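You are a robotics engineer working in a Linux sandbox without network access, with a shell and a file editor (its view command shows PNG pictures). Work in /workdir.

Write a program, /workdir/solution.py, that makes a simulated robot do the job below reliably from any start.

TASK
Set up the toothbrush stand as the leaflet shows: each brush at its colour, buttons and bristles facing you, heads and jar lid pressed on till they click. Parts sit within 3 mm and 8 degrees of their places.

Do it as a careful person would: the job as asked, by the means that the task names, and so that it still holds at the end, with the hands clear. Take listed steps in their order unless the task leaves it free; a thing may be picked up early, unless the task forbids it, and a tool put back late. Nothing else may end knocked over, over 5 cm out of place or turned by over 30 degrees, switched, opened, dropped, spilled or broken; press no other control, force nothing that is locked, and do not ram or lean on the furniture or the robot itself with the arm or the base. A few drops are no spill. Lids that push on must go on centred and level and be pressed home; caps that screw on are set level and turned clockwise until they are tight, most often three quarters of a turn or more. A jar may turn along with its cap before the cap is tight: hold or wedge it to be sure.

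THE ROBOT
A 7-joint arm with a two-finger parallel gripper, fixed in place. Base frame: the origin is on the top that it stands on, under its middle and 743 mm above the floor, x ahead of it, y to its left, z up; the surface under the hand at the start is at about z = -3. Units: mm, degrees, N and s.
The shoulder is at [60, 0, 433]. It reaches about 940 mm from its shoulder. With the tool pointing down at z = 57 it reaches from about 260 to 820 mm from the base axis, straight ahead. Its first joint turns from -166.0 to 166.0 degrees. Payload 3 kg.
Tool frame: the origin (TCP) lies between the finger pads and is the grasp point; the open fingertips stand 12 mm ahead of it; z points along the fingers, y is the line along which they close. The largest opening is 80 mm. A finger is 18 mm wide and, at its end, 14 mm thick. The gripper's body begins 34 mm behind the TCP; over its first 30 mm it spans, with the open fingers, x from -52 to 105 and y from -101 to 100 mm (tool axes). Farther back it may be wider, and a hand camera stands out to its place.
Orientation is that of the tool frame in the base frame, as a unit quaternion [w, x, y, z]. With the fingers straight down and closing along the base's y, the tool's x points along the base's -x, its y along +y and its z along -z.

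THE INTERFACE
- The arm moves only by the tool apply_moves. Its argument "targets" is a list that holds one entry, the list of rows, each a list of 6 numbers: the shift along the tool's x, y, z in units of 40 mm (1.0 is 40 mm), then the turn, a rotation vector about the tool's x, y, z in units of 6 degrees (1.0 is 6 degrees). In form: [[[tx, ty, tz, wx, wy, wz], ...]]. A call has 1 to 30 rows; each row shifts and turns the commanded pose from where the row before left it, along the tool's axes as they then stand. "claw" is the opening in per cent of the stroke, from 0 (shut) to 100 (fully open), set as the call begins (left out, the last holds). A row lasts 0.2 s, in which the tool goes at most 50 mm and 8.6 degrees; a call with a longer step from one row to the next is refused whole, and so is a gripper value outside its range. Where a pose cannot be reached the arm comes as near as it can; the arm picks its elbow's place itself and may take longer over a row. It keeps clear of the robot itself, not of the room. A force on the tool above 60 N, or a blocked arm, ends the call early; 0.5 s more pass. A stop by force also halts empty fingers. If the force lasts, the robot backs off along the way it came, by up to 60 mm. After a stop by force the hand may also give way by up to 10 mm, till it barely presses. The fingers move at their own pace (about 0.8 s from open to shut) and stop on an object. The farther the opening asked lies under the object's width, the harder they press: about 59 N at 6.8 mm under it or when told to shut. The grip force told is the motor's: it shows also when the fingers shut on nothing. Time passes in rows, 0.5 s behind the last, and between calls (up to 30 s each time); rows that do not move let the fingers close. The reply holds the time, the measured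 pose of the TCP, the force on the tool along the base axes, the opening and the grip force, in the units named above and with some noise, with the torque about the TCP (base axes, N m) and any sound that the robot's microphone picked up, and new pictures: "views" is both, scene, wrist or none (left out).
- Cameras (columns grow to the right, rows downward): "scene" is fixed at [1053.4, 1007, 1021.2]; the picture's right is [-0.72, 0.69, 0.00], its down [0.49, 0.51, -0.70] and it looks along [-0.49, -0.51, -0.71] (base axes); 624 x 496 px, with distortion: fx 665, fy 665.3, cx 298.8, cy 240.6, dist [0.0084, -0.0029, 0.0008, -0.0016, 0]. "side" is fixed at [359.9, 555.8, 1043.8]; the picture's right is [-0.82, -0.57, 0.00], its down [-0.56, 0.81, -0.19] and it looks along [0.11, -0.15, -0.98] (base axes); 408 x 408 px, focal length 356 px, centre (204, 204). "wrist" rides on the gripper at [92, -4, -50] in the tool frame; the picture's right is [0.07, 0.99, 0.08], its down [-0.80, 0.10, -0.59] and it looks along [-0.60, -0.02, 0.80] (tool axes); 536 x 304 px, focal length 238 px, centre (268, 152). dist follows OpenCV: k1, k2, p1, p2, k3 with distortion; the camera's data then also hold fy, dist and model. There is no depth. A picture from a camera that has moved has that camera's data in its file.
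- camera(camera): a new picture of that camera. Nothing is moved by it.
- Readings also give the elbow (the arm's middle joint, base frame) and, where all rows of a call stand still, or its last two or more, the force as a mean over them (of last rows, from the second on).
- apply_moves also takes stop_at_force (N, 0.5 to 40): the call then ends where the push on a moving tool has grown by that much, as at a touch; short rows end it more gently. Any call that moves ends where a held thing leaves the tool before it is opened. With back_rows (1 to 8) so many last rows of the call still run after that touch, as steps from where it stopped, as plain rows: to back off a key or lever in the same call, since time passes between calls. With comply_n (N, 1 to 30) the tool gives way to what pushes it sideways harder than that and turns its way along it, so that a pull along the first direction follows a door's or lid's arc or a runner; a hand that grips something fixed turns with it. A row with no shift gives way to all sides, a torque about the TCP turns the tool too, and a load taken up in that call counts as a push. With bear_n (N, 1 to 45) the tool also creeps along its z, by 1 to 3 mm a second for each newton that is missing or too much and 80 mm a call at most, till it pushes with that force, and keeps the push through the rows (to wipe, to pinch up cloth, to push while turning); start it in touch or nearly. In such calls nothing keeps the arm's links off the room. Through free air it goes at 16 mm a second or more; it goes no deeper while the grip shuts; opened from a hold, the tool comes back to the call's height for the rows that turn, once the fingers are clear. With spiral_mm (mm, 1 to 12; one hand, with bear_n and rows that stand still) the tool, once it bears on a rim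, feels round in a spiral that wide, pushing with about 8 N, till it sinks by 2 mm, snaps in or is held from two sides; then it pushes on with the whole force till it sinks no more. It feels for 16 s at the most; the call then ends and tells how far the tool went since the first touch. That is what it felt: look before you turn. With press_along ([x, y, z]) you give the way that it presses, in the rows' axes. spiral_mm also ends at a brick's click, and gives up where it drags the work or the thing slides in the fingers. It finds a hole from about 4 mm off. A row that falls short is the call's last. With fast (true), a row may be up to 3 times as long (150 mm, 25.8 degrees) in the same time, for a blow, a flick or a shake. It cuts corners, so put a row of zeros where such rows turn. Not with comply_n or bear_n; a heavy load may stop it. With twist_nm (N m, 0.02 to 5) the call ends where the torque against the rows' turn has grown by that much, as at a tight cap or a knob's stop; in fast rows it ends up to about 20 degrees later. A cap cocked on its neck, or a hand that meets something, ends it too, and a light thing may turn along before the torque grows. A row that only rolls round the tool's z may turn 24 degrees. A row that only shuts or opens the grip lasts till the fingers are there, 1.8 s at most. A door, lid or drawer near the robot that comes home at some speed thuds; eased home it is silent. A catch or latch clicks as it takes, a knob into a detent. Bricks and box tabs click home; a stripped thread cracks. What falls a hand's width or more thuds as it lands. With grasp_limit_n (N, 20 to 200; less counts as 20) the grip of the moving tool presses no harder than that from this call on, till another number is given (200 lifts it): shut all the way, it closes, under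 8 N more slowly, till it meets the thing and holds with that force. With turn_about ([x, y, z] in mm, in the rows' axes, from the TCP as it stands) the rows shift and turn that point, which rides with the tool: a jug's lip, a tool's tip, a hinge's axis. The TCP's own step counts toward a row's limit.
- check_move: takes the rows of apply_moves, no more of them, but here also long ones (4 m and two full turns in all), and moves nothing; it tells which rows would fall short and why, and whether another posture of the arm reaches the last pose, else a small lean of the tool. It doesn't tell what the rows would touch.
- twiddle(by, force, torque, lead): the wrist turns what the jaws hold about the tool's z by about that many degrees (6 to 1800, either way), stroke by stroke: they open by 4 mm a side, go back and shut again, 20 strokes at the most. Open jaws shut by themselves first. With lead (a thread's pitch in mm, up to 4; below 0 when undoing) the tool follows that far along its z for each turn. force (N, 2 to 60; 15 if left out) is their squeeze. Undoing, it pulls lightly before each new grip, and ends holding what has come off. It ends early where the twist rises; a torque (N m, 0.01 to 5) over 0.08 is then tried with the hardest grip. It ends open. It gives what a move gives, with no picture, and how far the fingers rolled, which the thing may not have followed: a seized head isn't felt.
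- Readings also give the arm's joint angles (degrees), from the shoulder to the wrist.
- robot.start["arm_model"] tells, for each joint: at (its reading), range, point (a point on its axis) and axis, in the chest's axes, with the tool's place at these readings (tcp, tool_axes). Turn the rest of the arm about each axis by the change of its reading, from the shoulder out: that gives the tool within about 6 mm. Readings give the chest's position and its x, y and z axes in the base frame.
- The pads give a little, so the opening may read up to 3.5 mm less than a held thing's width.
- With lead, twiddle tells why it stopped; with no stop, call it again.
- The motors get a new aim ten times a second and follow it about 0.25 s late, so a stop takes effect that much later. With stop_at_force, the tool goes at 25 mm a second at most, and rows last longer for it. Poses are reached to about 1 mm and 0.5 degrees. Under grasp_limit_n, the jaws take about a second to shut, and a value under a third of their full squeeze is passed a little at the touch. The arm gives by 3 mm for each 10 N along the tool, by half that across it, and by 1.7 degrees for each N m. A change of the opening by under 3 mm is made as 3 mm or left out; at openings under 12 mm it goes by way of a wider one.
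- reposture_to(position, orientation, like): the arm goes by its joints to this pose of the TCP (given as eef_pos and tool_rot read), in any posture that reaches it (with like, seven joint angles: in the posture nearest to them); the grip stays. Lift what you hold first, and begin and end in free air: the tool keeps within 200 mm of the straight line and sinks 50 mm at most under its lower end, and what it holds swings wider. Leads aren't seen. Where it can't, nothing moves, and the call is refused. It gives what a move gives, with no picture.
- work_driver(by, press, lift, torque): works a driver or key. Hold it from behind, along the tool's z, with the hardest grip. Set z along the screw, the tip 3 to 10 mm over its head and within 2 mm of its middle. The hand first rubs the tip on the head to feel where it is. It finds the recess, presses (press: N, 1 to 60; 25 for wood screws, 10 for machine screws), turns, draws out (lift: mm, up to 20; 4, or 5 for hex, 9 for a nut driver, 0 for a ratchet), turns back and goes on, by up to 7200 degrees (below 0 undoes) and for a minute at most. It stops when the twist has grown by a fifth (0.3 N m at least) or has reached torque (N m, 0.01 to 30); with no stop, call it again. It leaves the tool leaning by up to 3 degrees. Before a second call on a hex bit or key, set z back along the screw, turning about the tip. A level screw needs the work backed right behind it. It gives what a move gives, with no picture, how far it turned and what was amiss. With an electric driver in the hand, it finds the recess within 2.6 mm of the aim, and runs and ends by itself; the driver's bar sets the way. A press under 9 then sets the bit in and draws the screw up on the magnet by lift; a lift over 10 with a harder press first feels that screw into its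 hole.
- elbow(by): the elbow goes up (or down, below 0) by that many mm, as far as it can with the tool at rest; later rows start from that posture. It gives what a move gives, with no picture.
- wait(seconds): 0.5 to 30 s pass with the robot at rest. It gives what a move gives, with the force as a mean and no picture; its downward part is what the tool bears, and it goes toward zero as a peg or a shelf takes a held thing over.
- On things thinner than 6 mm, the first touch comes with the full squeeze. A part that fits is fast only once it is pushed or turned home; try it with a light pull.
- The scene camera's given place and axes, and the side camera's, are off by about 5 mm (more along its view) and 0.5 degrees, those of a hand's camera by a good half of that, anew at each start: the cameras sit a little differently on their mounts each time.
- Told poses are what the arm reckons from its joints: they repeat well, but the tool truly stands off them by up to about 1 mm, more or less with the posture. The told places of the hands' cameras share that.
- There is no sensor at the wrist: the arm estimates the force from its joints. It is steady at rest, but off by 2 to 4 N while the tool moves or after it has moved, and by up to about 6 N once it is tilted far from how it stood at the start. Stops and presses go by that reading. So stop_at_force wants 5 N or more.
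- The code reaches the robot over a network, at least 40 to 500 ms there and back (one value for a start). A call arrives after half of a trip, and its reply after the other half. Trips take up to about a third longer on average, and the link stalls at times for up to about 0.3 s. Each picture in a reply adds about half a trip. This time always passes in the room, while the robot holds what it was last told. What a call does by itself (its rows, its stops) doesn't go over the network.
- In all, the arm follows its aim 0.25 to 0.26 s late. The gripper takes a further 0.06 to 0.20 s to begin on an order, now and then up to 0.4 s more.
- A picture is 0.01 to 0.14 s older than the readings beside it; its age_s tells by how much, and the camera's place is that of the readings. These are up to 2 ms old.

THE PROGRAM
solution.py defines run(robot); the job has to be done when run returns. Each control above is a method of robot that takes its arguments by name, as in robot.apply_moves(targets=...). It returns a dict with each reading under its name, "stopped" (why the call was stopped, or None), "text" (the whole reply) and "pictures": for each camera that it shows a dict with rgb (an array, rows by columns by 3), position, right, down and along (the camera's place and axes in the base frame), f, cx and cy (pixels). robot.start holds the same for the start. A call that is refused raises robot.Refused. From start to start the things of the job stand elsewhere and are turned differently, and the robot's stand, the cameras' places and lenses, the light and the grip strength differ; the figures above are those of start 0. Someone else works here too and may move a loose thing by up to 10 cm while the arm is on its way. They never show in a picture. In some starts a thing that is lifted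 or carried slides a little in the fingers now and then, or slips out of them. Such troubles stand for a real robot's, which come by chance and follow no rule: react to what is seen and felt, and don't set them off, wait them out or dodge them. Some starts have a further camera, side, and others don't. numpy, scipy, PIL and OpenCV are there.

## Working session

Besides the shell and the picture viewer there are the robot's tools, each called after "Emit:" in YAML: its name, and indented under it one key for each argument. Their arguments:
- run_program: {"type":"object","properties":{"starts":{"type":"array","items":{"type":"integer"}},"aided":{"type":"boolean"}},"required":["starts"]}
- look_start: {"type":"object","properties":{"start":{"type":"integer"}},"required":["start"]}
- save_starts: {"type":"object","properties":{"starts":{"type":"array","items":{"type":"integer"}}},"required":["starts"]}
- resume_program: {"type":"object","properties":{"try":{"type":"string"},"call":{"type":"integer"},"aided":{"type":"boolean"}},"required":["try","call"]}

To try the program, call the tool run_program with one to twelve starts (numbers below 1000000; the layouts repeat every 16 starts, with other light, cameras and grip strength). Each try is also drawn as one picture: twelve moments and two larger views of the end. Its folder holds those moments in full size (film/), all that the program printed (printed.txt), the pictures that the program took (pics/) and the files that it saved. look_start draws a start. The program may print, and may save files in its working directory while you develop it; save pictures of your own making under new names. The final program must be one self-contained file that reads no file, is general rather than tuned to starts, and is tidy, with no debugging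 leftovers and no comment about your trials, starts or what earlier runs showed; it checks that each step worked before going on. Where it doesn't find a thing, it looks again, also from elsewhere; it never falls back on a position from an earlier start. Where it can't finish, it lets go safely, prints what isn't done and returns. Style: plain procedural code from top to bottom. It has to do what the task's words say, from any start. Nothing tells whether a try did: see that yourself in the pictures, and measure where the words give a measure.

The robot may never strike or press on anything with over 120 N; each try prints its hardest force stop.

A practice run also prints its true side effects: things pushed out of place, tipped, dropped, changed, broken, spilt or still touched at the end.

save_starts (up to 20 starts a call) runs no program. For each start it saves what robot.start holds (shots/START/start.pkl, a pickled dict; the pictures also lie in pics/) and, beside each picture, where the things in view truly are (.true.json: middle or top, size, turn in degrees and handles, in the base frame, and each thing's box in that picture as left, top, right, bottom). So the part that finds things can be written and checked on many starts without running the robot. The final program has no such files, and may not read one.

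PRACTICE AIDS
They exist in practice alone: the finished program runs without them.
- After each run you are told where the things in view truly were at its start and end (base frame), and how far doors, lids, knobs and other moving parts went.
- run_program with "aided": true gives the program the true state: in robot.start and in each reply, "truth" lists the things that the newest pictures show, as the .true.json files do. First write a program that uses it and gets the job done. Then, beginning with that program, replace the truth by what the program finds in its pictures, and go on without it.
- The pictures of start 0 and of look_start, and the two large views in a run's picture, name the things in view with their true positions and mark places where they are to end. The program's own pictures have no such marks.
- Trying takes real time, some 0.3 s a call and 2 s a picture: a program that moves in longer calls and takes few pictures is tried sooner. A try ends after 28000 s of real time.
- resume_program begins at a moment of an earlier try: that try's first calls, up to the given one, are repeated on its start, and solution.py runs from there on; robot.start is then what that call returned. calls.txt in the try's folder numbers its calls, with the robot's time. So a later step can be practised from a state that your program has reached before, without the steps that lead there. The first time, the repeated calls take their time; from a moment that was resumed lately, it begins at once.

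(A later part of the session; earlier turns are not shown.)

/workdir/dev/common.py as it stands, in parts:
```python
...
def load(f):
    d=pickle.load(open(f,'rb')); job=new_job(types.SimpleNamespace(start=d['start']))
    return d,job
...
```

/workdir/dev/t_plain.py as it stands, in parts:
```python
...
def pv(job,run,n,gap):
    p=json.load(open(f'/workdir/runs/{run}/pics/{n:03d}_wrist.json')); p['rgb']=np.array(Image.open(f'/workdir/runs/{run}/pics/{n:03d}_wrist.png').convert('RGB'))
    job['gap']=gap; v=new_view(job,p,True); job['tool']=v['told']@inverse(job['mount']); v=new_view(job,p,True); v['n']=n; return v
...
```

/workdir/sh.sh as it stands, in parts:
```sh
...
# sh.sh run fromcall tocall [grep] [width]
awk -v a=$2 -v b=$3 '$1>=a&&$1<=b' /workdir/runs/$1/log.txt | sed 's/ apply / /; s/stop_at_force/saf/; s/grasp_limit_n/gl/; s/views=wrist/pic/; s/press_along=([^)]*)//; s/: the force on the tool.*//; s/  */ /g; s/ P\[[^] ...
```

Emit:
run_program:
  starts: [136,137,139,140,141,142,143,144,145,146,147,148]

```text
start 136: the program ran to its end; ended at 815 s after 336 calls; force stops 0; side effects: none; picture: runs/046_start136/film.png
truly, at the start (base frame, mm): toothbrush stand middle [389.0, 370.0, 11.0], turned 145.0 degrees; white brush rail middle [260.0, 576.0, 10.0], turned 49.0 degrees; red toothbrush handle middle [525.0, 182.0, 71.0], turned 120.0 degrees; red toothbrush head middle [659.0, 129.0, 38.0], turned 135.0 degrees; yellow toothbrush handle middle [633.0, 53.0, 71.0], turned 156.0 degrees; yellow toothbrush head middle [701.0, 114.0, 38.0], turned 152.0 degrees; green toothbrush handle middle [597.0, 96.0, 71.0], turned -54.0 degrees; green toothbrush head middle [613.0, 213.0, 38.0], turned 141.0 degrees;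 blue toothbrush handle middle [561.0, 139.0, 71.0], turned -130.0 degrees; blue toothbrush head middle [579.0, 215.0, 38.0], turned 80.0 degrees; teal rinsing cup middle [120.0, 631.0, 39.0], turned 130.0 degrees; pink toothpaste tube middle [189.0, 581.0, 56.0], turned -2.0 degrees; orange sand timer middle [141.0, 688.0, 37.0], turned 64.0 degrees; white floss pick jar middle [218.0, 657.0, 23.0], turned 54.0 degrees; bamboo jar lid middle [233.0, 728.0, 10.0], turned 27.0 degrees; toothbrush board middle [601.0, 136.0, 3.0], turned 130.0 degrees
truly, at the end (base frame, mm): toothbrush stand middle [389.0, 370.0, 11.0], turned 145.0 degrees; white brush rail middle [369.0, 342.0, 17.0], turned 145.0 degrees; red toothbrush handle middle [439.0, 290.0, 78.0], turned 143.0 degrees; red toothbrush head middle [440.0, 292.0, 167.0], turned 145.0 degrees; yellow toothbrush handle middle [392.0, 323.0, 78.0], turned 144.0 degrees; yellow toothbrush head middle [393.0, 325.0, 167.0], turned 145.0 degrees; green toothbrush handle middle [342.0, 355.0, 78.0], turned 143.0 degrees; green toothbrush head middle [343.0, 357.0, 167.0], turned 145.0 degrees; blue toothbrush handle middle [296.0, 387.0, 78.0], turned 141.0 degrees; blue toothbrush head middle [297.0, 389.0, 167.0], turned 145.0 degrees; teal rinsing cup middle [483.0, 344.0, 46.0], turned 66.0 degrees; pink toothpaste tube middle [427.0, 383.0, 63.0], turned -35.0 degrees; orange sand timer middle [382.0, 415.0, 44.0], turned 122.0 degrees; white floss pick jar middle [331.0, 449.0, 30.0], turned 119.0 degrees; bamboo jar lid middle [331.0, 449.0, 52.0], turned -178.0 degrees; brush stand leaflet middle [157.0, 258.0, 125.0], turned 135.0 degrees
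The stand is set up.

start 137: the program ran to its end; ended at 816 s after 349 calls; force stops 0; side effects: none; picture: runs/046_start137/film.png
truly, at the start (base frame, mm): toothbrush stand middle [462.0, 244.0, 11.0], turned 152.0 degrees; white brush rail middle [232.0, 410.0, 9.0], turned 44.0 degrees; red toothbrush handle middle [690.0, 91.0, 72.0], turned 34.0 degrees; red toothbrush head middle [814.0, 110.0, 39.0], turned 118.0 degrees; yellow toothbrush handle middle [800.0, 60.0, 72.0], turned 159.0 degrees; yellow toothbrush head middle [727.0, 162.0, 39.0], turned 166.0 degrees; green toothbrush handle middle [745.0, 76.0, 72.0], turned -32.0 degrees; green toothbrush head middle [655.0, 194.0, 39.0], turned -164.0 degrees; blue toothbrush handle middle [635.0, 107.0, 72.0], turned -140.0 degrees; blue toothbrush head middle [778.0, 155.0, 39.0], turned 155.0 degrees; teal rinsing cup middle [92.0, 469.0, 39.0], turned 144.0 degrees; pink toothpaste tube middle [140.0, 423.0, 57.0], turned -31.0 degrees; orange sand timer middle [140.0, 513.0, 37.0], turned 43.0 degrees; white floss pick jar middle [184.0, 469.0, 22.0], turned 149.0 degrees; bamboo jar lid middle [214.0, 553.0, 9.0], turned 27.0 degrees; brush stand leaflet middle [403.0, -20.0, 124.0], turned 146.0 degrees
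truly, at the end (base frame, mm): toothbrush stand middle [463.0, 245.0, 11.0], turned 151.0 degrees; white brush rail middle [445.0, 214.0, 17.0], turned 151.0 degrees; red toothbrush handle middle [521.0, 168.0, 80.0], turned 151.0 degrees; red toothbrush head middle [523.0, 170.0, 170.0], turned 151.0 degrees; yellow toothbrush handle middle [469.0, 197.0, 80.0], turned 150.0 degrees; yellow toothbrush head middle [470.0, 199.0, 170.0], turned 151.0 degrees; green toothbrush handle middle [419.0, 226.0, 80.0], turned 155.0 degrees; green toothbrush head middle [420.0, 228.0, 170.0], turned 152.0 degrees; blue toothbrush handle middle [366.0, 253.0, 80.0], turned 149.0 degrees; blue toothbrush head middle [367.0, 255.0, 170.0], turned 151.0 degrees; teal rinsing cup middle [561.0, 229.0, 46.0], turned 65.0 degrees; pink toothpaste tube middle [500.0, 262.0, 65.0], turned -30.0 degrees; orange sand timer middle [451.0, 290.0, 45.0], turned 11.0 degrees; white floss pick jar middle [397.0, 319.0, 30.0], turned -139.0 degrees; bamboo jar lid middle [397.0, 319.0, 53.0], turned 8.0 degrees; rinsing things board middle [188.0, 446.0, -3.0], turned 139.0 degrees
The stand is set up.

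start 139: the program ran to its end; ended at 878 s after 358 calls; force stops 0; side effects: none; picture: runs/046_start139/film.png
truly, at the start (base frame, mm): toothbrush stand middle [483.0, 176.0, 15.0], turned 146.0 degrees; white brush rail middle [371.0, 398.0, 14.0], turned 61.0 degrees; red toothbrush handle middle [805.0, 1.0, 73.0], turned 46.0 degrees; red toothbrush head middle [776.0, 107.0, 41.0], turned 134.0 degrees; yellow toothbrush handle middle [759.0, 31.0, 73.0], turned -57.0 degrees; yellow toothbrush head middle [729.0, 120.0, 41.0], turned 158.0 degrees; green toothbrush handle middle [714.0, 60.0, 73.0], turned 135.0 degrees; green toothbrush head middle [827.0, 49.0, 41.0], turned 133.0 degrees; blue toothbrush handle middle [669.0, 90.0, 73.0], turned 61.0 degrees; blue toothbrush head middle [701.0, 133.0, 41.0], turned 123.0 degrees; teal rinsing cup middle [206.0, 408.0, 41.0], turned -158.0 degrees; pink toothpaste tube middle [277.0, 376.0, 59.0], turned 169.0 degrees; orange sand timer middle [253.0, 504.0, 40.0], turned 138.0 degrees; white floss pick jar middle [289.0, 437.0, 26.0], turned 48.0 degrees; bamboo jar lid middle [316.0, 533.0, 14.0], turned -68.0 degrees; brush stand leaflet middle [366.0, 1.0, 129.0], turned 149.0 degrees
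truly, at the end (base frame, mm): toothbrush stand middle [484.0, 178.0, 15.0], turned 146.0 degrees; white brush rail middle [464.0, 150.0, 21.0], turned 146.0 degrees; red toothbrush handle middle [533.0, 100.0, 80.0], turned 144.0 degrees; red toothbrush head middle [534.0, 102.0, 166.0], turned 146.0 degrees; yellow toothbrush handle middle [486.0, 131.0, 80.0], turned 147.0 degrees; yellow toothbrush head middle [488.0, 133.0, 166.0], turned 145.0 degrees; green toothbrush handle middle [440.0, 163.0, 80.0], turned 146.0 degrees; green toothbrush head middle [441.0, 165.0, 166.0], turned 146.0 degrees; blue toothbrush handle middle [394.0, 195.0, 80.0], turned 145.0 degrees; blue toothbrush head middle [395.0, 197.0, 166.0], turned 146.0 degrees; teal rinsing cup middle [574.0, 154.0, 48.0], turned 48.0 degrees; pink toothpaste tube middle [521.0, 190.0, 66.0], turned 143.0 degrees; orange sand timer middle [477.0, 219.0, 47.0], turned 179.0 degrees; white floss pick jar middle [428.0, 253.0, 33.0], turned 122.0 degrees; bamboo jar lid middle [428.0, 253.0, 56.0], turned -91.0 degrees; brush stand leaflet middle [366.0, 1.0, 129.0], turned 149.0 degrees
Setback: the lid slipped out of the fingers
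The stand is set up.

start 140: the program ran to its end; ended at 982 s after 408 calls; force stops 0; side effects: none; picture: runs/046_start140/film.png
truly, at the start (base frame, mm): toothbrush stand middle [482.0, 161.0, 17.0], turned 118.0 degrees; white brush rail middle [392.0, 479.0, 16.0], turned 51.0 degrees; red toothbrush handle middle [650.0, -92.0, 75.0], turned 11.0 degrees; red toothbrush head middle [699.0, -80.0, 44.0], turned 121.0 degrees; yellow toothbrush handle middle [678.0, -138.0, 75.0], turned -83.0 degrees; yellow toothbrush head middle [647.0, 51.0, 44.0], turned 128.0 degrees; green toothbrush handle middle [592.0, 1.0, 75.0], turned 137.0 degrees; green toothbrush head middle [733.0, -93.0, 44.0], turned 133.0 degrees; blue toothbrush handle middle [605.0, -70.0, 75.0], turned 42.0 degrees; blue toothbrush head middle [670.0, 3.0, 44.0], turned 142.0 degrees; teal rinsing cup middle [244.0, 518.0, 43.0], turned 176.0 degrees; pink toothpaste tube middle [302.0, 465.0, 61.0], turned -174.0 degrees; orange sand timer middle [312.0, 573.0, 42.0], turned -82.0 degrees; white floss pick jar middle [353.0, 549.0, 28.0], turned 67.0 degrees; bamboo jar lid middle [384.0, 619.0, 16.0], turned -149.0 degrees; brush stand leaflet middle [213.0, 169.0, 131.0], turned 127.0 degrees
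truly, at the end (base frame, mm): toothbrush stand middle [482.0, 162.0, 17.0], turned 118.0 degrees; white brush rail middle [451.0, 146.0, 23.0], turned 118.0 degrees; red toothbrush handle middle [488.0, 71.0, 83.0], turned 117.0 degrees; red toothbrush head middle [490.0, 72.0, 169.0], turned 118.0 degrees; yellow toothbrush handle middle [462.0, 121.0, 83.0], turned 118.0 degrees; yellow toothbrush head middle [463.0, 122.0, 169.0], turned 119.0 degrees; green toothbrush handle middle [435.0, 169.0, 83.0], turned 118.0 degrees; green toothbrush head middle [437.0, 170.0, 169.0], turned 118.0 degrees; blue toothbrush handle middle [408.0, 220.0, 83.0], turned 119.0 degrees; blue toothbrush head middle [410.0, 221.0, 169.0], turned 118.0 degrees; teal rinsing cup middle [550.0, 98.0, 51.0], turned 75.0 degrees; pink toothpaste tube middle [519.0, 157.0, 68.0], turned -62.0 degrees; orange sand timer middle [496.0, 204.0, 49.0], turned -42.0 degrees; white floss pick jar middle [467.0, 255.0, 35.0], turned 115.0 degrees; bamboo jar lid middle [467.0, 255.0, 57.0], turned -141.0 degrees; brush stand leaflet middle [213.0, 169.0, 131.0], turned 127.0 degrees
Setback: the red handle slipped out of the fingers
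The stand is set up.

start 141: the program ran to its end; ended at 1229 s after 450 calls; force stops 0; side effects: none; picture: runs/046_start141/film.png
truly, at the start (base frame, mm): toothbrush stand middle [491.0, 290.0, 13.0], turned 103.0 degrees; white brush rail middle [302.0, 506.0, 10.0], turned -83.0 degrees; red toothbrush handle middle [837.0, 132.0, 72.0], turned -98.0 degrees; red toothbrush head middle [724.0, 274.0, 40.0], turned 174.0 degrees; yellow toothbrush handle middle [744.0, 193.0, 72.0], turned 35.0 degrees; yellow toothbrush head middle [766.0, 235.0, 40.0], turned 140.0 degrees; green toothbrush handle middle [790.0, 163.0, 72.0], turned -20.0 degrees; green toothbrush head middle [810.0, 222.0, 40.0], turned 159.0 degrees; blue toothbrush handle middle [697.0, 224.0, 72.0], turned -22.0 degrees; blue toothbrush head middle [882.0, 204.0, 40.0], turned 168.0 degrees; teal rinsing cup middle [182.0, 446.0, 39.0], turned -125.0 degrees; pink toothpaste tube middle [250.0, 457.0, 57.0], turned -12.0 degrees; orange sand timer middle [144.0, 485.0, 37.0], turned -50.0 degrees; white floss pick jar middle [209.0, 524.0, 23.0], turned -65.0 degrees; bamboo jar lid middle [166.0, 590.0, 10.0], turned -169.0 degrees; brush stand leaflet middle [366.0, 74.0, 126.0], turned 144.0 degrees
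truly, at the end (base frame, mm): toothbrush stand middle [491.0, 290.0, 13.0], turned 103.0 degrees; white brush rail middle [457.0, 282.0, 18.0], turned 103.0 degrees; red toothbrush handle middle [473.0, 197.0, 79.0], turned 103.0 degrees; red toothbrush head middle [475.0, 198.0, 168.0], turned 103.0 degrees; yellow toothbrush handle middle [459.0, 253.0, 79.0], turned 103.0 degrees; yellow toothbrush head middle [462.0, 254.0, 168.0], turned 102.0 degrees; green toothbrush handle middle [447.0, 310.0, 79.0], turned 107.0 degrees; green toothbrush head middle [450.0, 310.0, 168.0], turned 102.0 degrees; blue toothbrush handle middle [434.0, 366.0, 79.0], turned 104.0 degrees; blue toothbrush head middle [436.0, 367.0, 168.0], turned 103.0 degrees; teal rinsing cup middle [543.0, 208.0, 47.0], turned -88.0 degrees; pink toothpaste tube middle [527.0, 274.0, 65.0], turned -77.0 degrees; orange sand timer middle [516.0, 328.0, 45.0], turned -31.0 degrees; white floss pick jar middle [501.0, 386.0, 31.0], turned -82.0 degrees; bamboo jar lid middle [501.0, 386.0, 53.0], turned 154.0 degrees; brush stand leaflet middle [366.0, 74.0, 126.0], turned 144.0 degrees
Setback: the green handle is turned by 7 degrees
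Setback: the red handle slipped out of the fingers
Setback: the cup slipped out of the fingers
The stand is set up.

start 142: the program ran to its end; ended at 840 s after 360 calls; force stops 0; side effects: none; picture: runs/046_start142/film.png
truly, at the start (base frame, mm): toothbrush stand middle [472.0, 322.0, 13.0], turned 168.0 degrees; white brush rail middle [268.0, 405.0, 12.0], turned 69.0 degrees; red toothbrush handle middle [731.0, 256.0, 71.0], turned -29.0 degrees; red toothbrush head middle [776.0, 310.0, 39.0], turned 162.0 degrees; yellow toothbrush handle middle [839.0, 238.0, 71.0], turned 115.0 degrees; yellow toothbrush head middle [714.0, 330.0, 39.0], turned 152.0 degrees; green toothbrush handle middle [678.0, 265.0, 71.0], turned 122.0 degrees; green toothbrush head middle [752.0, 332.0, 39.0], turned 176.0 degrees; blue toothbrush handle middle [785.0, 247.0, 71.0], turned 166.0 degrees; blue toothbrush head middle [851.0, 319.0, 39.0], turned 177.0 degrees; teal rinsing cup middle [113.0, 420.0, 40.0], turned -2.0 degrees; pink toothpaste tube middle [200.0, 412.0, 57.0], turned 167.0 degrees; orange sand timer middle [153.0, 502.0, 38.0], turned 73.0 degrees; white floss pick jar middle [216.0, 467.0, 24.0], turned 164.0 degrees; bamboo jar lid middle [194.0, 524.0, 12.0], turned 38.0 degrees; brush stand leaflet middle [402.0, 73.0, 127.0], turned 162.0 degrees
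truly, at the end (base frame, mm): toothbrush stand middle [472.0, 323.0, 13.0], turned 168.0 degrees; white brush rail middle [465.0, 289.0, 19.0], turned 168.0 degrees; red toothbrush handle middle [548.0, 268.0, 78.0], turned 166.0 degrees; red toothbrush head middle [548.0, 270.0, 164.0], turned 168.0 degrees; yellow toothbrush handle middle [493.0, 280.0, 78.0], turned 169.0 degrees; yellow toothbrush head middle [493.0, 282.0, 164.0], turned 167.0 degrees; green toothbrush handle middle [437.0, 292.0, 78.0], turned 169.0 degrees; green toothbrush head middle [437.0, 294.0, 164.0], turned 167.0 degrees; blue toothbrush handle middle [382.0, 303.0, 78.0], turned 166.0 degrees; blue toothbrush head middle [382.0, 305.0, 164.0], turned 169.0 degrees; teal rinsing cup middle [565.0, 335.0, 46.0], turned 147.0 degrees; pink toothpaste tube middle [501.0, 348.0, 64.0], turned 169.0 degrees; orange sand timer middle [450.0, 359.0, 45.0], turned 77.0 degrees; white floss pick jar middle [392.0, 372.0, 31.0], turned 5.0 degrees; bamboo jar lid middle [392.0, 372.0, 53.0], turned 81.0 degrees; rinsing things board middle [199.0, 439.0, 0.0], turned 162.0 degrees
The stand is set up.

start 143: the program ran to its end; ended at 809 s after 347 calls; force stops 0; side effects: none; picture: runs/046_start143/film.png
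truly, at the start (base frame, mm): toothbrush stand middle [458.0, 236.0, 15.0], turned -180.0 degrees; white brush rail middle [225.0, 338.0, 12.0], turned 108.0 degrees; red toothbrush handle middle [734.0, 238.0, 76.0], turned 35.0 degrees; red toothbrush head middle [843.0, 272.0, 43.0], turned 123.0 degrees; yellow toothbrush handle middle [681.0, 262.0, 76.0], turned 128.0 degrees; yellow toothbrush head middle [777.0, 298.0, 43.0], turned 157.0 degrees; green toothbrush handle middle [787.0, 214.0, 76.0], turned 48.0 degrees; green toothbrush head middle [876.0, 248.0, 43.0], turned 169.0 degrees; blue toothbrush handle middle [839.0, 191.0, 76.0], turned -42.0 degrees; blue toothbrush head middle [701.0, 333.0, 43.0], turned 161.0 degrees; teal rinsing cup middle [102.0, 294.0, 42.0], turned 20.0 degrees; pink toothpaste tube middle [171.0, 273.0, 60.0], turned 15.0 degrees; orange sand timer middle [79.0, 345.0, 40.0], turned -140.0 degrees; white floss pick jar middle [154.0, 355.0, 25.0], turned -8.0 degrees; bamboo jar lid middle [131.0, 427.0, 12.0], turned 119.0 degrees; rinsing things board middle [167.0, 336.0, 0.0], turned -174.0 degrees
truly, at the end (base frame, mm): toothbrush stand middle [458.0, 236.0, 15.0], turned -180.0 degrees; white brush rail middle [458.0, 199.0, 21.0], turned -179.0 degrees; red toothbrush handle middle [548.0, 197.0, 84.0], turned -177.0 degrees; red toothbrush head middle [548.0, 199.0, 175.0], turned -179.0 degrees; yellow toothbrush handle middle [487.0, 197.0, 84.0], turned -178.0 degrees; yellow toothbrush head middle [487.0, 199.0, 175.0], turned -180.0 degrees; green toothbrush handle middle [428.0, 195.0, 84.0], turned 179.0 degrees; green toothbrush head middle [428.0, 198.0, 175.0], turned -179.0 degrees; blue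 toothbrush handle middle [368.0, 194.0, 84.0], turned 180.0 degrees; blue toothbrush head middle [368.0, 197.0, 175.0], turned -180.0 degrees; teal rinsing cup middle [552.0, 270.0, 50.0], turned -39.0 degrees; pink toothpaste tube middle [483.0, 269.0, 69.0], turned 0.0 degrees; orange sand timer middle [425.0, 268.0, 49.0], turned 35.0 degrees; white floss pick jar middle [364.0, 268.0, 34.0], turned 174.0 degrees; bamboo jar lid middle [364.0, 268.0, 57.0], turned -70.0 degrees; rinsing things board middle [167.0, 336.0, 0.0], turned -174.0 degrees
The stand is set up.

start 144: the program ran to its end; ended at 899 s after 366 calls; force stops 0; side effects: none; picture: runs/046_start144/film.png
truly, at the start (base frame, mm): toothbrush stand middle [432.0, 279.0, 16.0], turned -154.0 degrees; white brush rail middle [206.0, 361.0, 15.0], turned 107.0 degrees; red toothbrush handle middle [677.0, 336.0, 77.0], turned -39.0 degrees; red toothbrush head middle [741.0, 437.0, 44.0], turned -176.0 degrees; yellow toothbrush handle middle [733.0, 349.0, 77.0], turned -162.0 degrees; yellow toothbrush head middle [629.0, 398.0, 44.0], turned -159.0 degrees; green toothbrush handle middle [621.0, 323.0, 77.0], turned -167.0 degrees; green toothbrush head middle [664.0, 391.0, 44.0], turned 170.0 degrees; blue toothbrush handle middle [789.0, 362.0, 77.0], turned 23.0 degrees; blue toothbrush head middle [721.0, 412.0, 44.0], turned -150.0 degrees; teal rinsing cup middle [62.0, 278.0, 44.0], turned -170.0 degrees; pink toothpaste tube middle [156.0, 282.0, 62.0], turned 40.0 degrees; orange sand timer middle [24.0, 339.0, 42.0], turned -50.0 degrees; white floss pick jar middle [97.0, 353.0, 27.0], turned 113.0 degrees; bamboo jar lid middle [54.0, 435.0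, 15.0], turned 66.0 degrees; brush stand leaflet middle [382.0, 46.0, 129.0], turned -171.0 degrees
truly, at the end (base frame, mm): toothbrush stand middle [432.0, 279.0, 16.0], turned -154.0 degrees; white brush rail middle [448.0, 247.0, 22.0], turned -154.0 degrees; red toothbrush handle middle [529.0, 284.0, 85.0], turned -152.0 degrees; red toothbrush head middle [529.0, 286.0, 176.0], turned -154.0 degrees; yellow toothbrush handle middle [476.0, 258.0, 85.0], turned -154.0 degrees; yellow toothbrush head middle [475.0, 260.0, 176.0], turned -154.0 degrees; green toothbrush handle middle [423.0, 232.0, 85.0], turned -154.0 degrees; green toothbrush head middle [422.0, 234.0, 176.0], turned -153.0 degrees; blue toothbrush handle middle [369.0, 204.0, 85.0], turned -152.0 degrees; blue toothbrush head middle [368.0, 206.0, 176.0], turned -152.0 degrees; teal rinsing cup middle [502.0, 350.0, 52.0], turned -154.0 degrees; pink toothpaste tube middle [439.0, 318.0, 70.0], turned -153.0 degrees; orange sand timer middle [388.0, 294.0, 50.0], turned 32.0 degrees; white floss pick jar middle [333.0, 266.0, 35.0], turned 69.0 degrees; bamboo jar lid middle [333.0, 266.0, 58.0], turned -108.0 degrees; brush stand leaflet middle [382.0, 46.0, 129.0], turned -171.0 degrees
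The stand is set up.

start 145: the program ran to its end; ended at 842 s after 347 calls; force stops 0; side effects: none; picture: runs/046_start145/film.png
truly, at the start (base frame, mm): toothbrush stand middle [398.0, 458.0, 11.0], turned -163.0 degrees; white brush rail middle [134.0, 428.0, 10.0], turned 83.0 degrees; red toothbrush handle middle [771.0, 418.0, 70.0], turned 87.0 degrees; red toothbrush head middle [649.0, 449.0, 38.0], turned -144.0 degrees; yellow toothbrush handle middle [660.0, 403.0, 70.0], turned 45.0 degrees; yellow toothbrush head middle [744.0, 515.0, 38.0], turned -147.0 degrees; green toothbrush handle middle [602.0, 365.0, 70.0], turned 15.0 degrees; green toothbrush head middle [609.0, 450.0, 38.0], turned -125.0 degrees; blue toothbrush handle middle [715.0, 410.0, 70.0], turned 117.0 degrees; blue toothbrush head middle [694.0, 494.0, 38.0], turned -173.0 degrees; teal rinsing cup middle [3.0, 381.0, 38.0], turned 62.0 degrees; pink toothpaste tube middle [66.0, 375.0, 56.0], turned 131.0 degrees; orange sand timer middle [8.0, 469.0, 36.0], turned -81.0 degrees; white floss pick jar middle [71.0, 468.0, 22.0], turned -12.0 degrees; bamboo jar lid middle [33.0, 525.0, 10.0], turned 71.0 degrees; brush stand leaflet middle [473.0, 136.0, 125.0], turned 174.0 degrees
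truly, at the end (base frame, mm): toothbrush stand middle [398.0, 458.0, 11.0], turned -163.0 degrees; white brush rail middle [408.0, 424.0, 17.0], turned -163.0 degrees; red toothbrush handle middle [492.0, 448.0, 78.0], turned -162.0 degrees; red toothbrush head middle [491.0, 450.0, 166.0], turned -162.0 degrees; yellow toothbrush handle middle [436.0, 430.0, 78.0], turned -162.0 degrees; yellow toothbrush head middle [436.0, 432.0, 166.0], turned -162.0 degrees; green toothbrush handle middle [382.0, 412.0, 78.0], turned -162.0 degrees; green toothbrush head middle [381.0, 414.0, 166.0], turned -164.0 degrees; blue toothbrush handle middle [327.0, 396.0, 78.0], turned -163.0 degrees; blue toothbrush head middle [326.0, 398.0, 166.0], turned -162.0 degrees; teal rinsing cup middle [476.0, 516.0, 45.0], turned 70.0 degrees; pink toothpaste tube middle [412.0, 496.0, 63.0], turned -161.0 degrees; orange sand timer middle [358.0, 479.0, 44.0], turned -58.0 degrees; white floss pick jar middle [302.0, 462.0, 29.0], turned 108.0 degrees; bamboo jar lid middle [302.0, 462.0, 52.0], turned 121.0 degrees; rinsing things board middle [63.0, 429.0, -3.0], turned 169.0 degrees
The stand is set up.

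start 146: the program ran to its end; ended at 796 s after 335 calls; force stops 0; side effects: none; picture: runs/046_start146/film.png
truly, at the start (base frame, mm): toothbrush stand middle [462.0, 244.0, 16.0], turned 123.0 degrees; white brush rail middle [323.0, 422.0, 14.0], turned 34.0 degrees; red toothbrush handle middle [573.0, -25.0, 76.0], turned -108.0 degrees; red toothbrush head middle [652.0, -47.0, 43.0], turned 106.0 degrees; yellow toothbrush handle middle [605.0, -72.0, 76.0], turned -41.0 degrees; yellow toothbrush head middle [646.0, 21.0, 43.0], turned 110.0 degrees; green toothbrush handle middle [541.0, 23.0, 76.0], turned 95.0 degrees; green toothbrush head middle [689.0, -102.0, 43.0], turned 142.0 degrees; blue toothbrush handle middle [637.0, -119.0, 76.0], turned -17.0 degrees; blue toothbrush head middle [613.0, 82.0, 43.0], turned 105.0 degrees; teal rinsing cup middle [181.0, 498.0, 43.0], turned -37.0 degrees; pink toothpaste tube middle [226.0, 437.0, 62.0], turned 74.0 degrees; orange sand timer middle [273.0, 558.0, 42.0], turned -83.0 degrees; white floss pick jar middle [315.0, 489.0, 27.0], turned 49.0 degrees; bamboo jar lid middle [328.0, 558.0, 14.0], turned 89.0 degrees; brush stand leaflet middle [194.0, 142.0, 129.0], turned 122.0 degrees
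truly, at the end (base frame, mm): toothbrush stand middle [462.0, 244.0, 16.0], turned 123.0 degrees; white brush rail middle [431.0, 225.0, 21.0], turned 123.0 degrees; red toothbrush handle middle [478.0, 149.0, 84.0], turned 125.0 degrees; red toothbrush head middle [479.0, 150.0, 174.0], turned 123.0 degrees; yellow toothbrush handle middle [443.0, 198.0, 84.0], turned 122.0 degrees; yellow toothbrush head middle [445.0, 200.0, 174.0], turned 123.0 degrees; green toothbrush handle middle [412.0, 248.0, 84.0], turned 123.0 degrees; green toothbrush head middle [414.0, 250.0, 174.0], turned 124.0 degrees; blue toothbrush handle middle [380.0, 297.0, 84.0], turned 121.0 degrees; blue toothbrush head middle [382.0, 298.0, 174.0], turned 124.0 degrees; teal rinsing cup middle [540.0, 183.0, 51.0], turned -134.0 degrees; pink toothpaste tube middle [502.0, 241.0, 69.0], turned 124.0 degrees; orange sand timer middle [473.0, 288.0, 49.0], turned 2.0 degrees; white floss pick jar middle [438.0, 341.0, 34.0], turned 12.0 degrees; bamboo jar lid middle [438.0, 341.0, 57.0], turned 83.0 degrees; brush stand leaflet middle [194.0, 142.0, 129.0], turned 122.0 degrees
The stand is set up.

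start 147: the program ran to its end; ended at 1011 s after 373 calls; force stops 0; side effects: none; picture: runs/046_start147/film.png
truly, at the start (base frame, mm): toothbrush stand middle [559.0, 130.0, 11.0], turned 137.0 degrees; white brush rail middle [374.0, 304.0, 10.0], turned 61.0 degrees; red toothbrush handle middle [780.0, -8.0, 70.0], turned 143.0 degrees; red toothbrush head middle [812.0, 50.0, 38.0], turned 81.0 degrees; yellow toothbrush handle middle [745.0, 35.0, 70.0], turned 48.0 degrees; yellow toothbrush head middle [789.0, 70.0, 38.0], turned 142.0 degrees; green toothbrush handle middle [815.0, -51.0, 70.0], turned -105.0 degrees; green toothbrush head middle [862.0, -18.0, 38.0], turned 148.0 degrees; blue toothbrush handle middle [849.0, -93.0, 70.0], turned 153.0 degrees; blue toothbrush head middle [898.0, -31.0, 38.0], turned 166.0 degrees; teal rinsing cup middle [220.0, 354.0, 38.0], turned -44.0 degrees; pink toothpaste tube middle [264.0, 325.0, 55.0], turned -101.0 degrees; orange sand timer middle [245.0, 438.0, 36.0], turned -84.0 degrees; white floss pick jar middle [294.0, 387.0, 22.0], turned 112.0 degrees; bamboo jar lid middle [278.0, 471.0, 10.0], turned 117.0 degrees; rinsing things board middle [308.0, 362.0, -3.0], turned 151.0 degrees
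truly, at the end (base frame, mm): toothbrush stand middle [559.0, 130.0, 11.0], turned 137.0 degrees; white brush rail middle [535.0, 105.0, 17.0], turned 137.0 degrees; red toothbrush handle middle [596.0, 45.0, 77.0], turned 137.0 degrees; red toothbrush head middle [598.0, 47.0, 164.0], turned 138.0 degrees; yellow toothbrush handle middle [554.0, 85.0, 77.0], turned 137.0 degrees; yellow toothbrush head middle [556.0, 86.0, 164.0], turned 136.0 degrees; green toothbrush handle middle [514.0, 123.0, 77.0], turned 139.0 degrees; green toothbrush head middle [515.0, 124.0, 164.0], turned 135.0 degrees; blue toothbrush handle middle [472.0, 162.0, 77.0], turned 135.0 degrees; blue toothbrush head middle [473.0, 164.0, 164.0], turned 140.0 degrees; teal rinsing cup middle [647.0, 91.0, 45.0], turned -47.0 degrees; pink toothpaste tube middle [598.0, 136.0, 63.0], turned -44.0 degrees; orange sand timer middle [559.0, 174.0, 44.0], turned -125.0 degrees; white floss pick jar middle [516.0, 215.0, 29.0], turned 160.0 degrees; bamboo jar lid middle [516.0, 215.0, 51.0], turned 164.0 degrees; brush stand leaflet middle [425.0, -79.0, 125.0], turned 134.0 degrees
The stand is set up.

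start 148: the program ran to its end; ended at 810 s after 337 calls; force stops 0; side effects: none; picture: runs/046_start148/film.png
truly, at the start (base frame, mm): toothbrush stand middle [329.0, 354.0, 13.0], turned 134.0 degrees; white brush rail middle [265.0, 626.0, 12.0], turned 61.0 degrees; red toothbrush handle middle [591.0, 89.0, 70.0], turned 124.0 degrees; red toothbrush head middle [686.0, 101.0, 39.0], turned 162.0 degrees; yellow toothbrush handle middle [558.0, 132.0, 70.0], turned 21.0 degrees; yellow toothbrush head middle [619.0, 163.0, 39.0], turned 125.0 degrees; green toothbrush handle middle [624.0, 45.0, 70.0], turned 29.0 degrees; green toothbrush head middle [627.0, 113.0, 39.0], turned 131.0 degrees; blue toothbrush handle middle [525.0, 175.0, 70.0], turned -177.0 degrees; blue toothbrush head middle [589.0, 208.0, 39.0], turned 120.0 degrees; teal rinsing cup middle [109.0, 639.0, 39.0], turned 73.0 degrees; pink toothpaste tube middle [194.0, 604.0, 57.0], turned -146.0 degrees; orange sand timer middle [144.0, 705.0, 38.0], turned -34.0 degrees; white floss pick jar middle [221.0, 701.0, 24.0], turned 173.0 degrees; bamboo jar lid middle [177.0, 752.0, 12.0], turned 141.0 degrees; toothbrush board middle [597.0, 127.0, 4.0], turned 127.0 degrees
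truly, at the end (base frame, mm): toothbrush stand middle [329.0, 355.0, 13.0], turned 134.0 degrees; white brush rail middle [304.0, 331.0, 18.0], turned 134.0 degrees; red toothbrush handle middle [361.0, 268.0, 78.0], turned 133.0 degrees; red toothbrush head middle [362.0, 270.0, 164.0], turned 134.0 degrees; yellow toothbrush handle middle [321.0, 309.0, 78.0], turned 133.0 degrees; yellow toothbrush head middle [322.0, 311.0, 164.0], turned 132.0 degrees; green toothbrush handle middle [283.0, 350.0, 78.0], turned 135.0 degrees; green toothbrush head middle [284.0, 351.0, 164.0], turned 133.0 degrees; blue toothbrush handle middle [243.0, 391.0, 78.0], turned 132.0 degrees; blue toothbrush head middle [244.0, 392.0, 164.0], turned 135.0 degrees; teal rinsing cup middle [414.0, 313.0, 46.0], turned -103.0 degrees; pink toothpaste tube middle [367.0, 360.0, 63.0], turned -45.0 degrees; orange sand timer middle [330.0, 398.0, 45.0], turned -113.0 degrees; white floss pick jar middle [289.0, 441.0, 30.0], turned -144.0 degrees; bamboo jar lid middle [289.0, 441.0, 52.0], turned -45.0 degrees; brush stand leaflet middle [140.0, 194.0, 126.0], turned 128.0 degrees
The stand is set up.
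```

```bash
cd /workdir && cp solution.py /tmp/final_046.py; tail -42 runs/046_start139/calls.txt | awk '{printf "%s:%s ", $1,$2}'; echo; ls runs/046_start139/pics/*wrist.png | sed 's/.*\///; s/_wrist.png//' | tail -14 | tr '\n' ' '; echo; tail -28 runs/036_start123/calls.txt | awk '{printf "%s:%s ", $1,$2}'; echo; for r in 035_start107 031_start75; do grep -A22 "put_in lid" runs/$r/log.txt | tail -16 | grep -E "bear_n|/lower|/put_in" | sed 's/press_along=([^)]*)//; s/  */ /g' | cut -c1-150; done
cat > /tmp/tl.py <<'E'
import cv2,json,glob,numpy as np
O=[]
for run,c in (('046_start139',(428,253,50)),('036_start123',(428,251,50))):
    for f in sorted(glob.glob(f'/workdir/runs/{run}/pics/*_wrist.png'))[-4:]:
        p=json.load(open(f[:-3]+'json')); Rm=np.array([p['right'],p['down'],p['along']]); q=Rm@(np.array(c)-p['position']); u=q[:2]/q[2]*p['f']+(p['cx'],p['cy']); k=260/(75/q[2]*p['f'])
        O.append(cv2.warpAffine(cv2.imread(f),np.array([[-k,0,130+k*u[0]],[0,-k,130+k*u[1]]]),(260,260),flags=cv2.INTER_CUBIC))
cv2.imwrite('/workdir/v/a.png',np.vstack([np.hstack(O[:4]),np.hstack(O[4:])]))
E
python /tmp/tl.py
```

```text
317:769.5 318:773.1 319:775.3 320:776.3 321:780.5 322:781.6 323:788.5 324:789.5 325:797.9 326:802.1 327:803.1 328:805.7 329:812.8 330:816.7 331:817.8 332:819.2 333:821.1 334:822.9 335:823.9 336:825.8 337:827.4 338:831.4 339:832.4 340:834.0 341:836.6 342:839.3 343:841.3 344:843.3 345:845.3 346:847.4 347:849.4 348:851.5 349:853.1 350:854.1 351:859.7 352:860.7 353:864.8 354:865.8 355:872.7 356:873.7 357:876.9 358:878.1 
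345 351 353 356 365 367 369 373 377 385 397 399 401 403 
337:803.5 338:804.2 339:805.8 340:809.4 341:810.1 342:811.6 343:814.0 344:814.9 345:815.9 346:817.7 347:819.5 348:821.2 349:823.0 350:824.8 351:826.5 352:827.9 353:829.2 354:830.0 355:831.5 356:838.2 357:839.5 358:840.3 359:844.0 360:844.8 361:851.2 362:852.0 363:855.6 364:856.5 
 381 /lower -> 2.15
 382 . apply n6 bear_n=14 p[428. 251.4 66.7] F[-2.4 -0.3 13.1] gap39.7 g34 
 383 . apply n6 bear_n=22 p[428.2 251.4 66.6] F[-3.3 -1. 24. ] gap39.7 g34 
 384 . apply n6 bear_n=30 p[428.7 251.3 65.8] F[-5.6 -0.6 32. ] gap39.7 g34 
 385 . apply n6 bear_n=38 p[428.4 251.5 59.3] F[-4.6 1.4 31.5] gap40.0 g34 
 386 . apply n6 bear_n=45 p[428. 251. 49.1] F[-6.9 2.2 38.9] gap40.6 g34 
 388 . apply n6 bear_n=3 p[427.4 250.1 47.4] F[1.5 4.8 2.3] gap40.3 g33 grep: runs/031_start75/log.txt: No such file or directory
```

View /workdir/v/a.png

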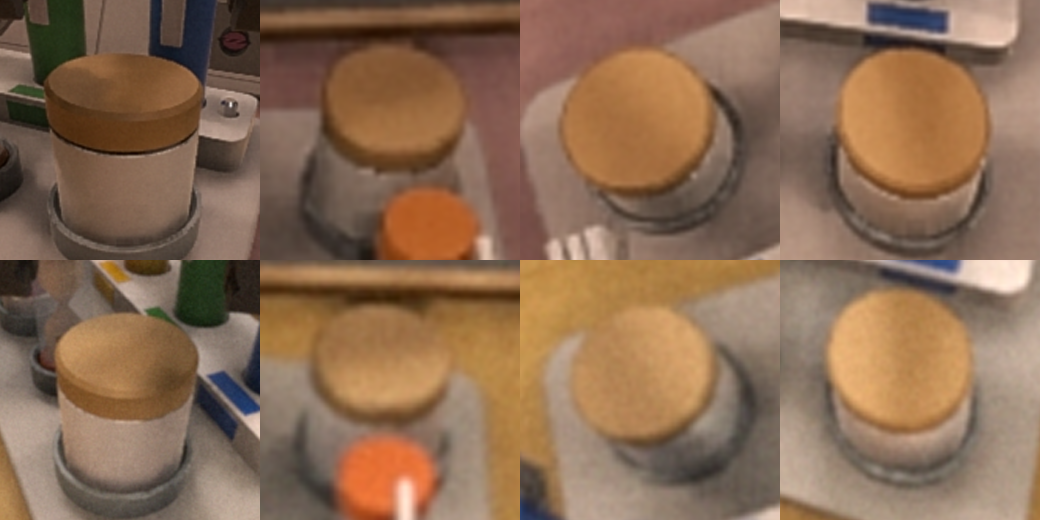

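```bash
cd /workdir && ls && ls runs 2>/dev/null | tail -5; ls -d */046* 046* 2>/dev/null; grep -n "def press_till_click" -A75 src/50_handling.py
```

```text
__pycache__
dev
lg.sh
mk.sh
pics
runs
sh.sh
shots
solution.py
src
start0
tr.py
v
046_start144
046_start145
046_start146
046_start147
046_start148
runs/046_start136
runs/046_start137
runs/046_start139
runs/046_start140
runs/046_start141
runs/046_start142
runs/046_start143
runs/046_start144
runs/046_start145
runs/046_start146
runs/046_start147
runs/046_start148
205:def press_till_click(job, clicks):
206-    """Presses ever harder till there are more than so many clicks, then eases off. Tells whether anything gave."""
207-    height = job["tool"][2, 3]
208-    for force in (14, 22, 30, 38, 45):
209-        if job["clicks"] == clicks:
210-            press(job, force)
211-    if job["clicks"] == clicks:
212-        go_straight(job, raised(job["tool"], -3), 0.5)
213-    press(job, 3)
214-    return job["clicks"] > clicks or job["tool"][2, 3] < height - 2
215-
216-
217-def let_go(job):
218-    """Opens the fingers and draws them up over the part."""
219-    part, job["held"] = job["held"], None
220-    stand_still(job, 3, claw=max(opening_for(job, part, inverse(job["grip"])), min(job["gap"] + 8, 80)) / 0.8)
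221-    go_straight(job, drawn_back(part, job["tool"], 30), 12)
222-
223-
224-def push_on_top(job, part, clicks):
225-    """Presses a part home with the shut fingertips."""
226-    side, lean = swing_and_side(job["tool"])[1], np.degrees(np.arcsin(job["tool"][2, 0]))
227-    tip = tool_frame(carry(part["pose"], (0, 0, part["high"][2])), side, lean) @ frame((np.clip(lean, -9, 9), 0, -12))
228-    go_straight(job, raised(tip, 20), 5)
229-    stand_still(job, 4, claw=0)
230-    go_straight(job, tip, 2, stop_at_force=6)
231-    press_till_click(job, clicks)
232-    go_straight(job, raised(tip, 20), 5)
233-    stand_still(job, 3, claw=60)
234-
235-
236-def put_down(job, goal):
237-    """Carries the held part to a pose on the table or a board and sets it down by feel."""
238-    arrive(job, raised(goal, 36) @ inverse(job["grip"]))
239-    measure_grip(job, snap(job))
240-    lower(job, goal, 11)
241-    let_go(job)
242-
243-
244-def take_aim(job, part):
245-    """Measures the held part and what it goes on in one picture. Gives the support of the part's outline."""
246-    view = snap(job)
247-    support = measure_grip(job, view)
248-    measure_base(job, job["things"][part["base"]], view)
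249-    return support
250-
251-
252-def lower_by_feel(job, part, turn, depth):
253-    """Lowers a part till it is felt to be in its seat, and presses it home. Tells whether it went in."""
254-    clicks, must_click = job["clicks"], part["kind"] in CLICKING
255-    for number, aside in enumerate(FEELING_STEPS):
256-        if number in (0, 2):
257-            take_aim(job, part)
258-        height = lower(job, shifted(seat_of(job, part) @ turn, (*aside, 0)), depth)
259-        if height < -9:    # it went past its seat without a touch
260-            go_straight(job, raised(job["tool"], depth + TRAVEL_ROOM - height), 5)
261-            break
262-        inside = height < depth - (2.5 if part["kind"] != "lid" else 1.2) and number != 1
263-        if inside and (not must_click or press_till_click(job, clicks) or height < 6):
264-            for force in (12, 3) if height > 2 and not must_click else ():
265-                press(job, force)
266-            return True
267-        if inside or height > depth + 1.5:    # it stands on the rim, so the grip's height was misjudged
268-            set_grip(job, raised(part["pose"], depth - height))
269-        go_straight(job, raised(job["tool"], 4 + depth * (number < 2)), 5)
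270-    return False
271-
272-
273-def lower_by_sight(job, part, turn, depth):
274-    """Lowers a part that is held too lightly for a touch to be felt. Tells whether a picture shows it in its seat."""
275-    for _ in range(3):
276-        support = take_aim(job, part)
277-        lower(job, seat_of(job, part) @ turn, depth)
278-        if measure_grip(job, snap(job)) > 0.6 * support and at_seat(job, part, part["pose"]):
279-            return True
280-        go_straight(job, raised(job["tool"], depth + TRAVEL_ROOM), 5)
```

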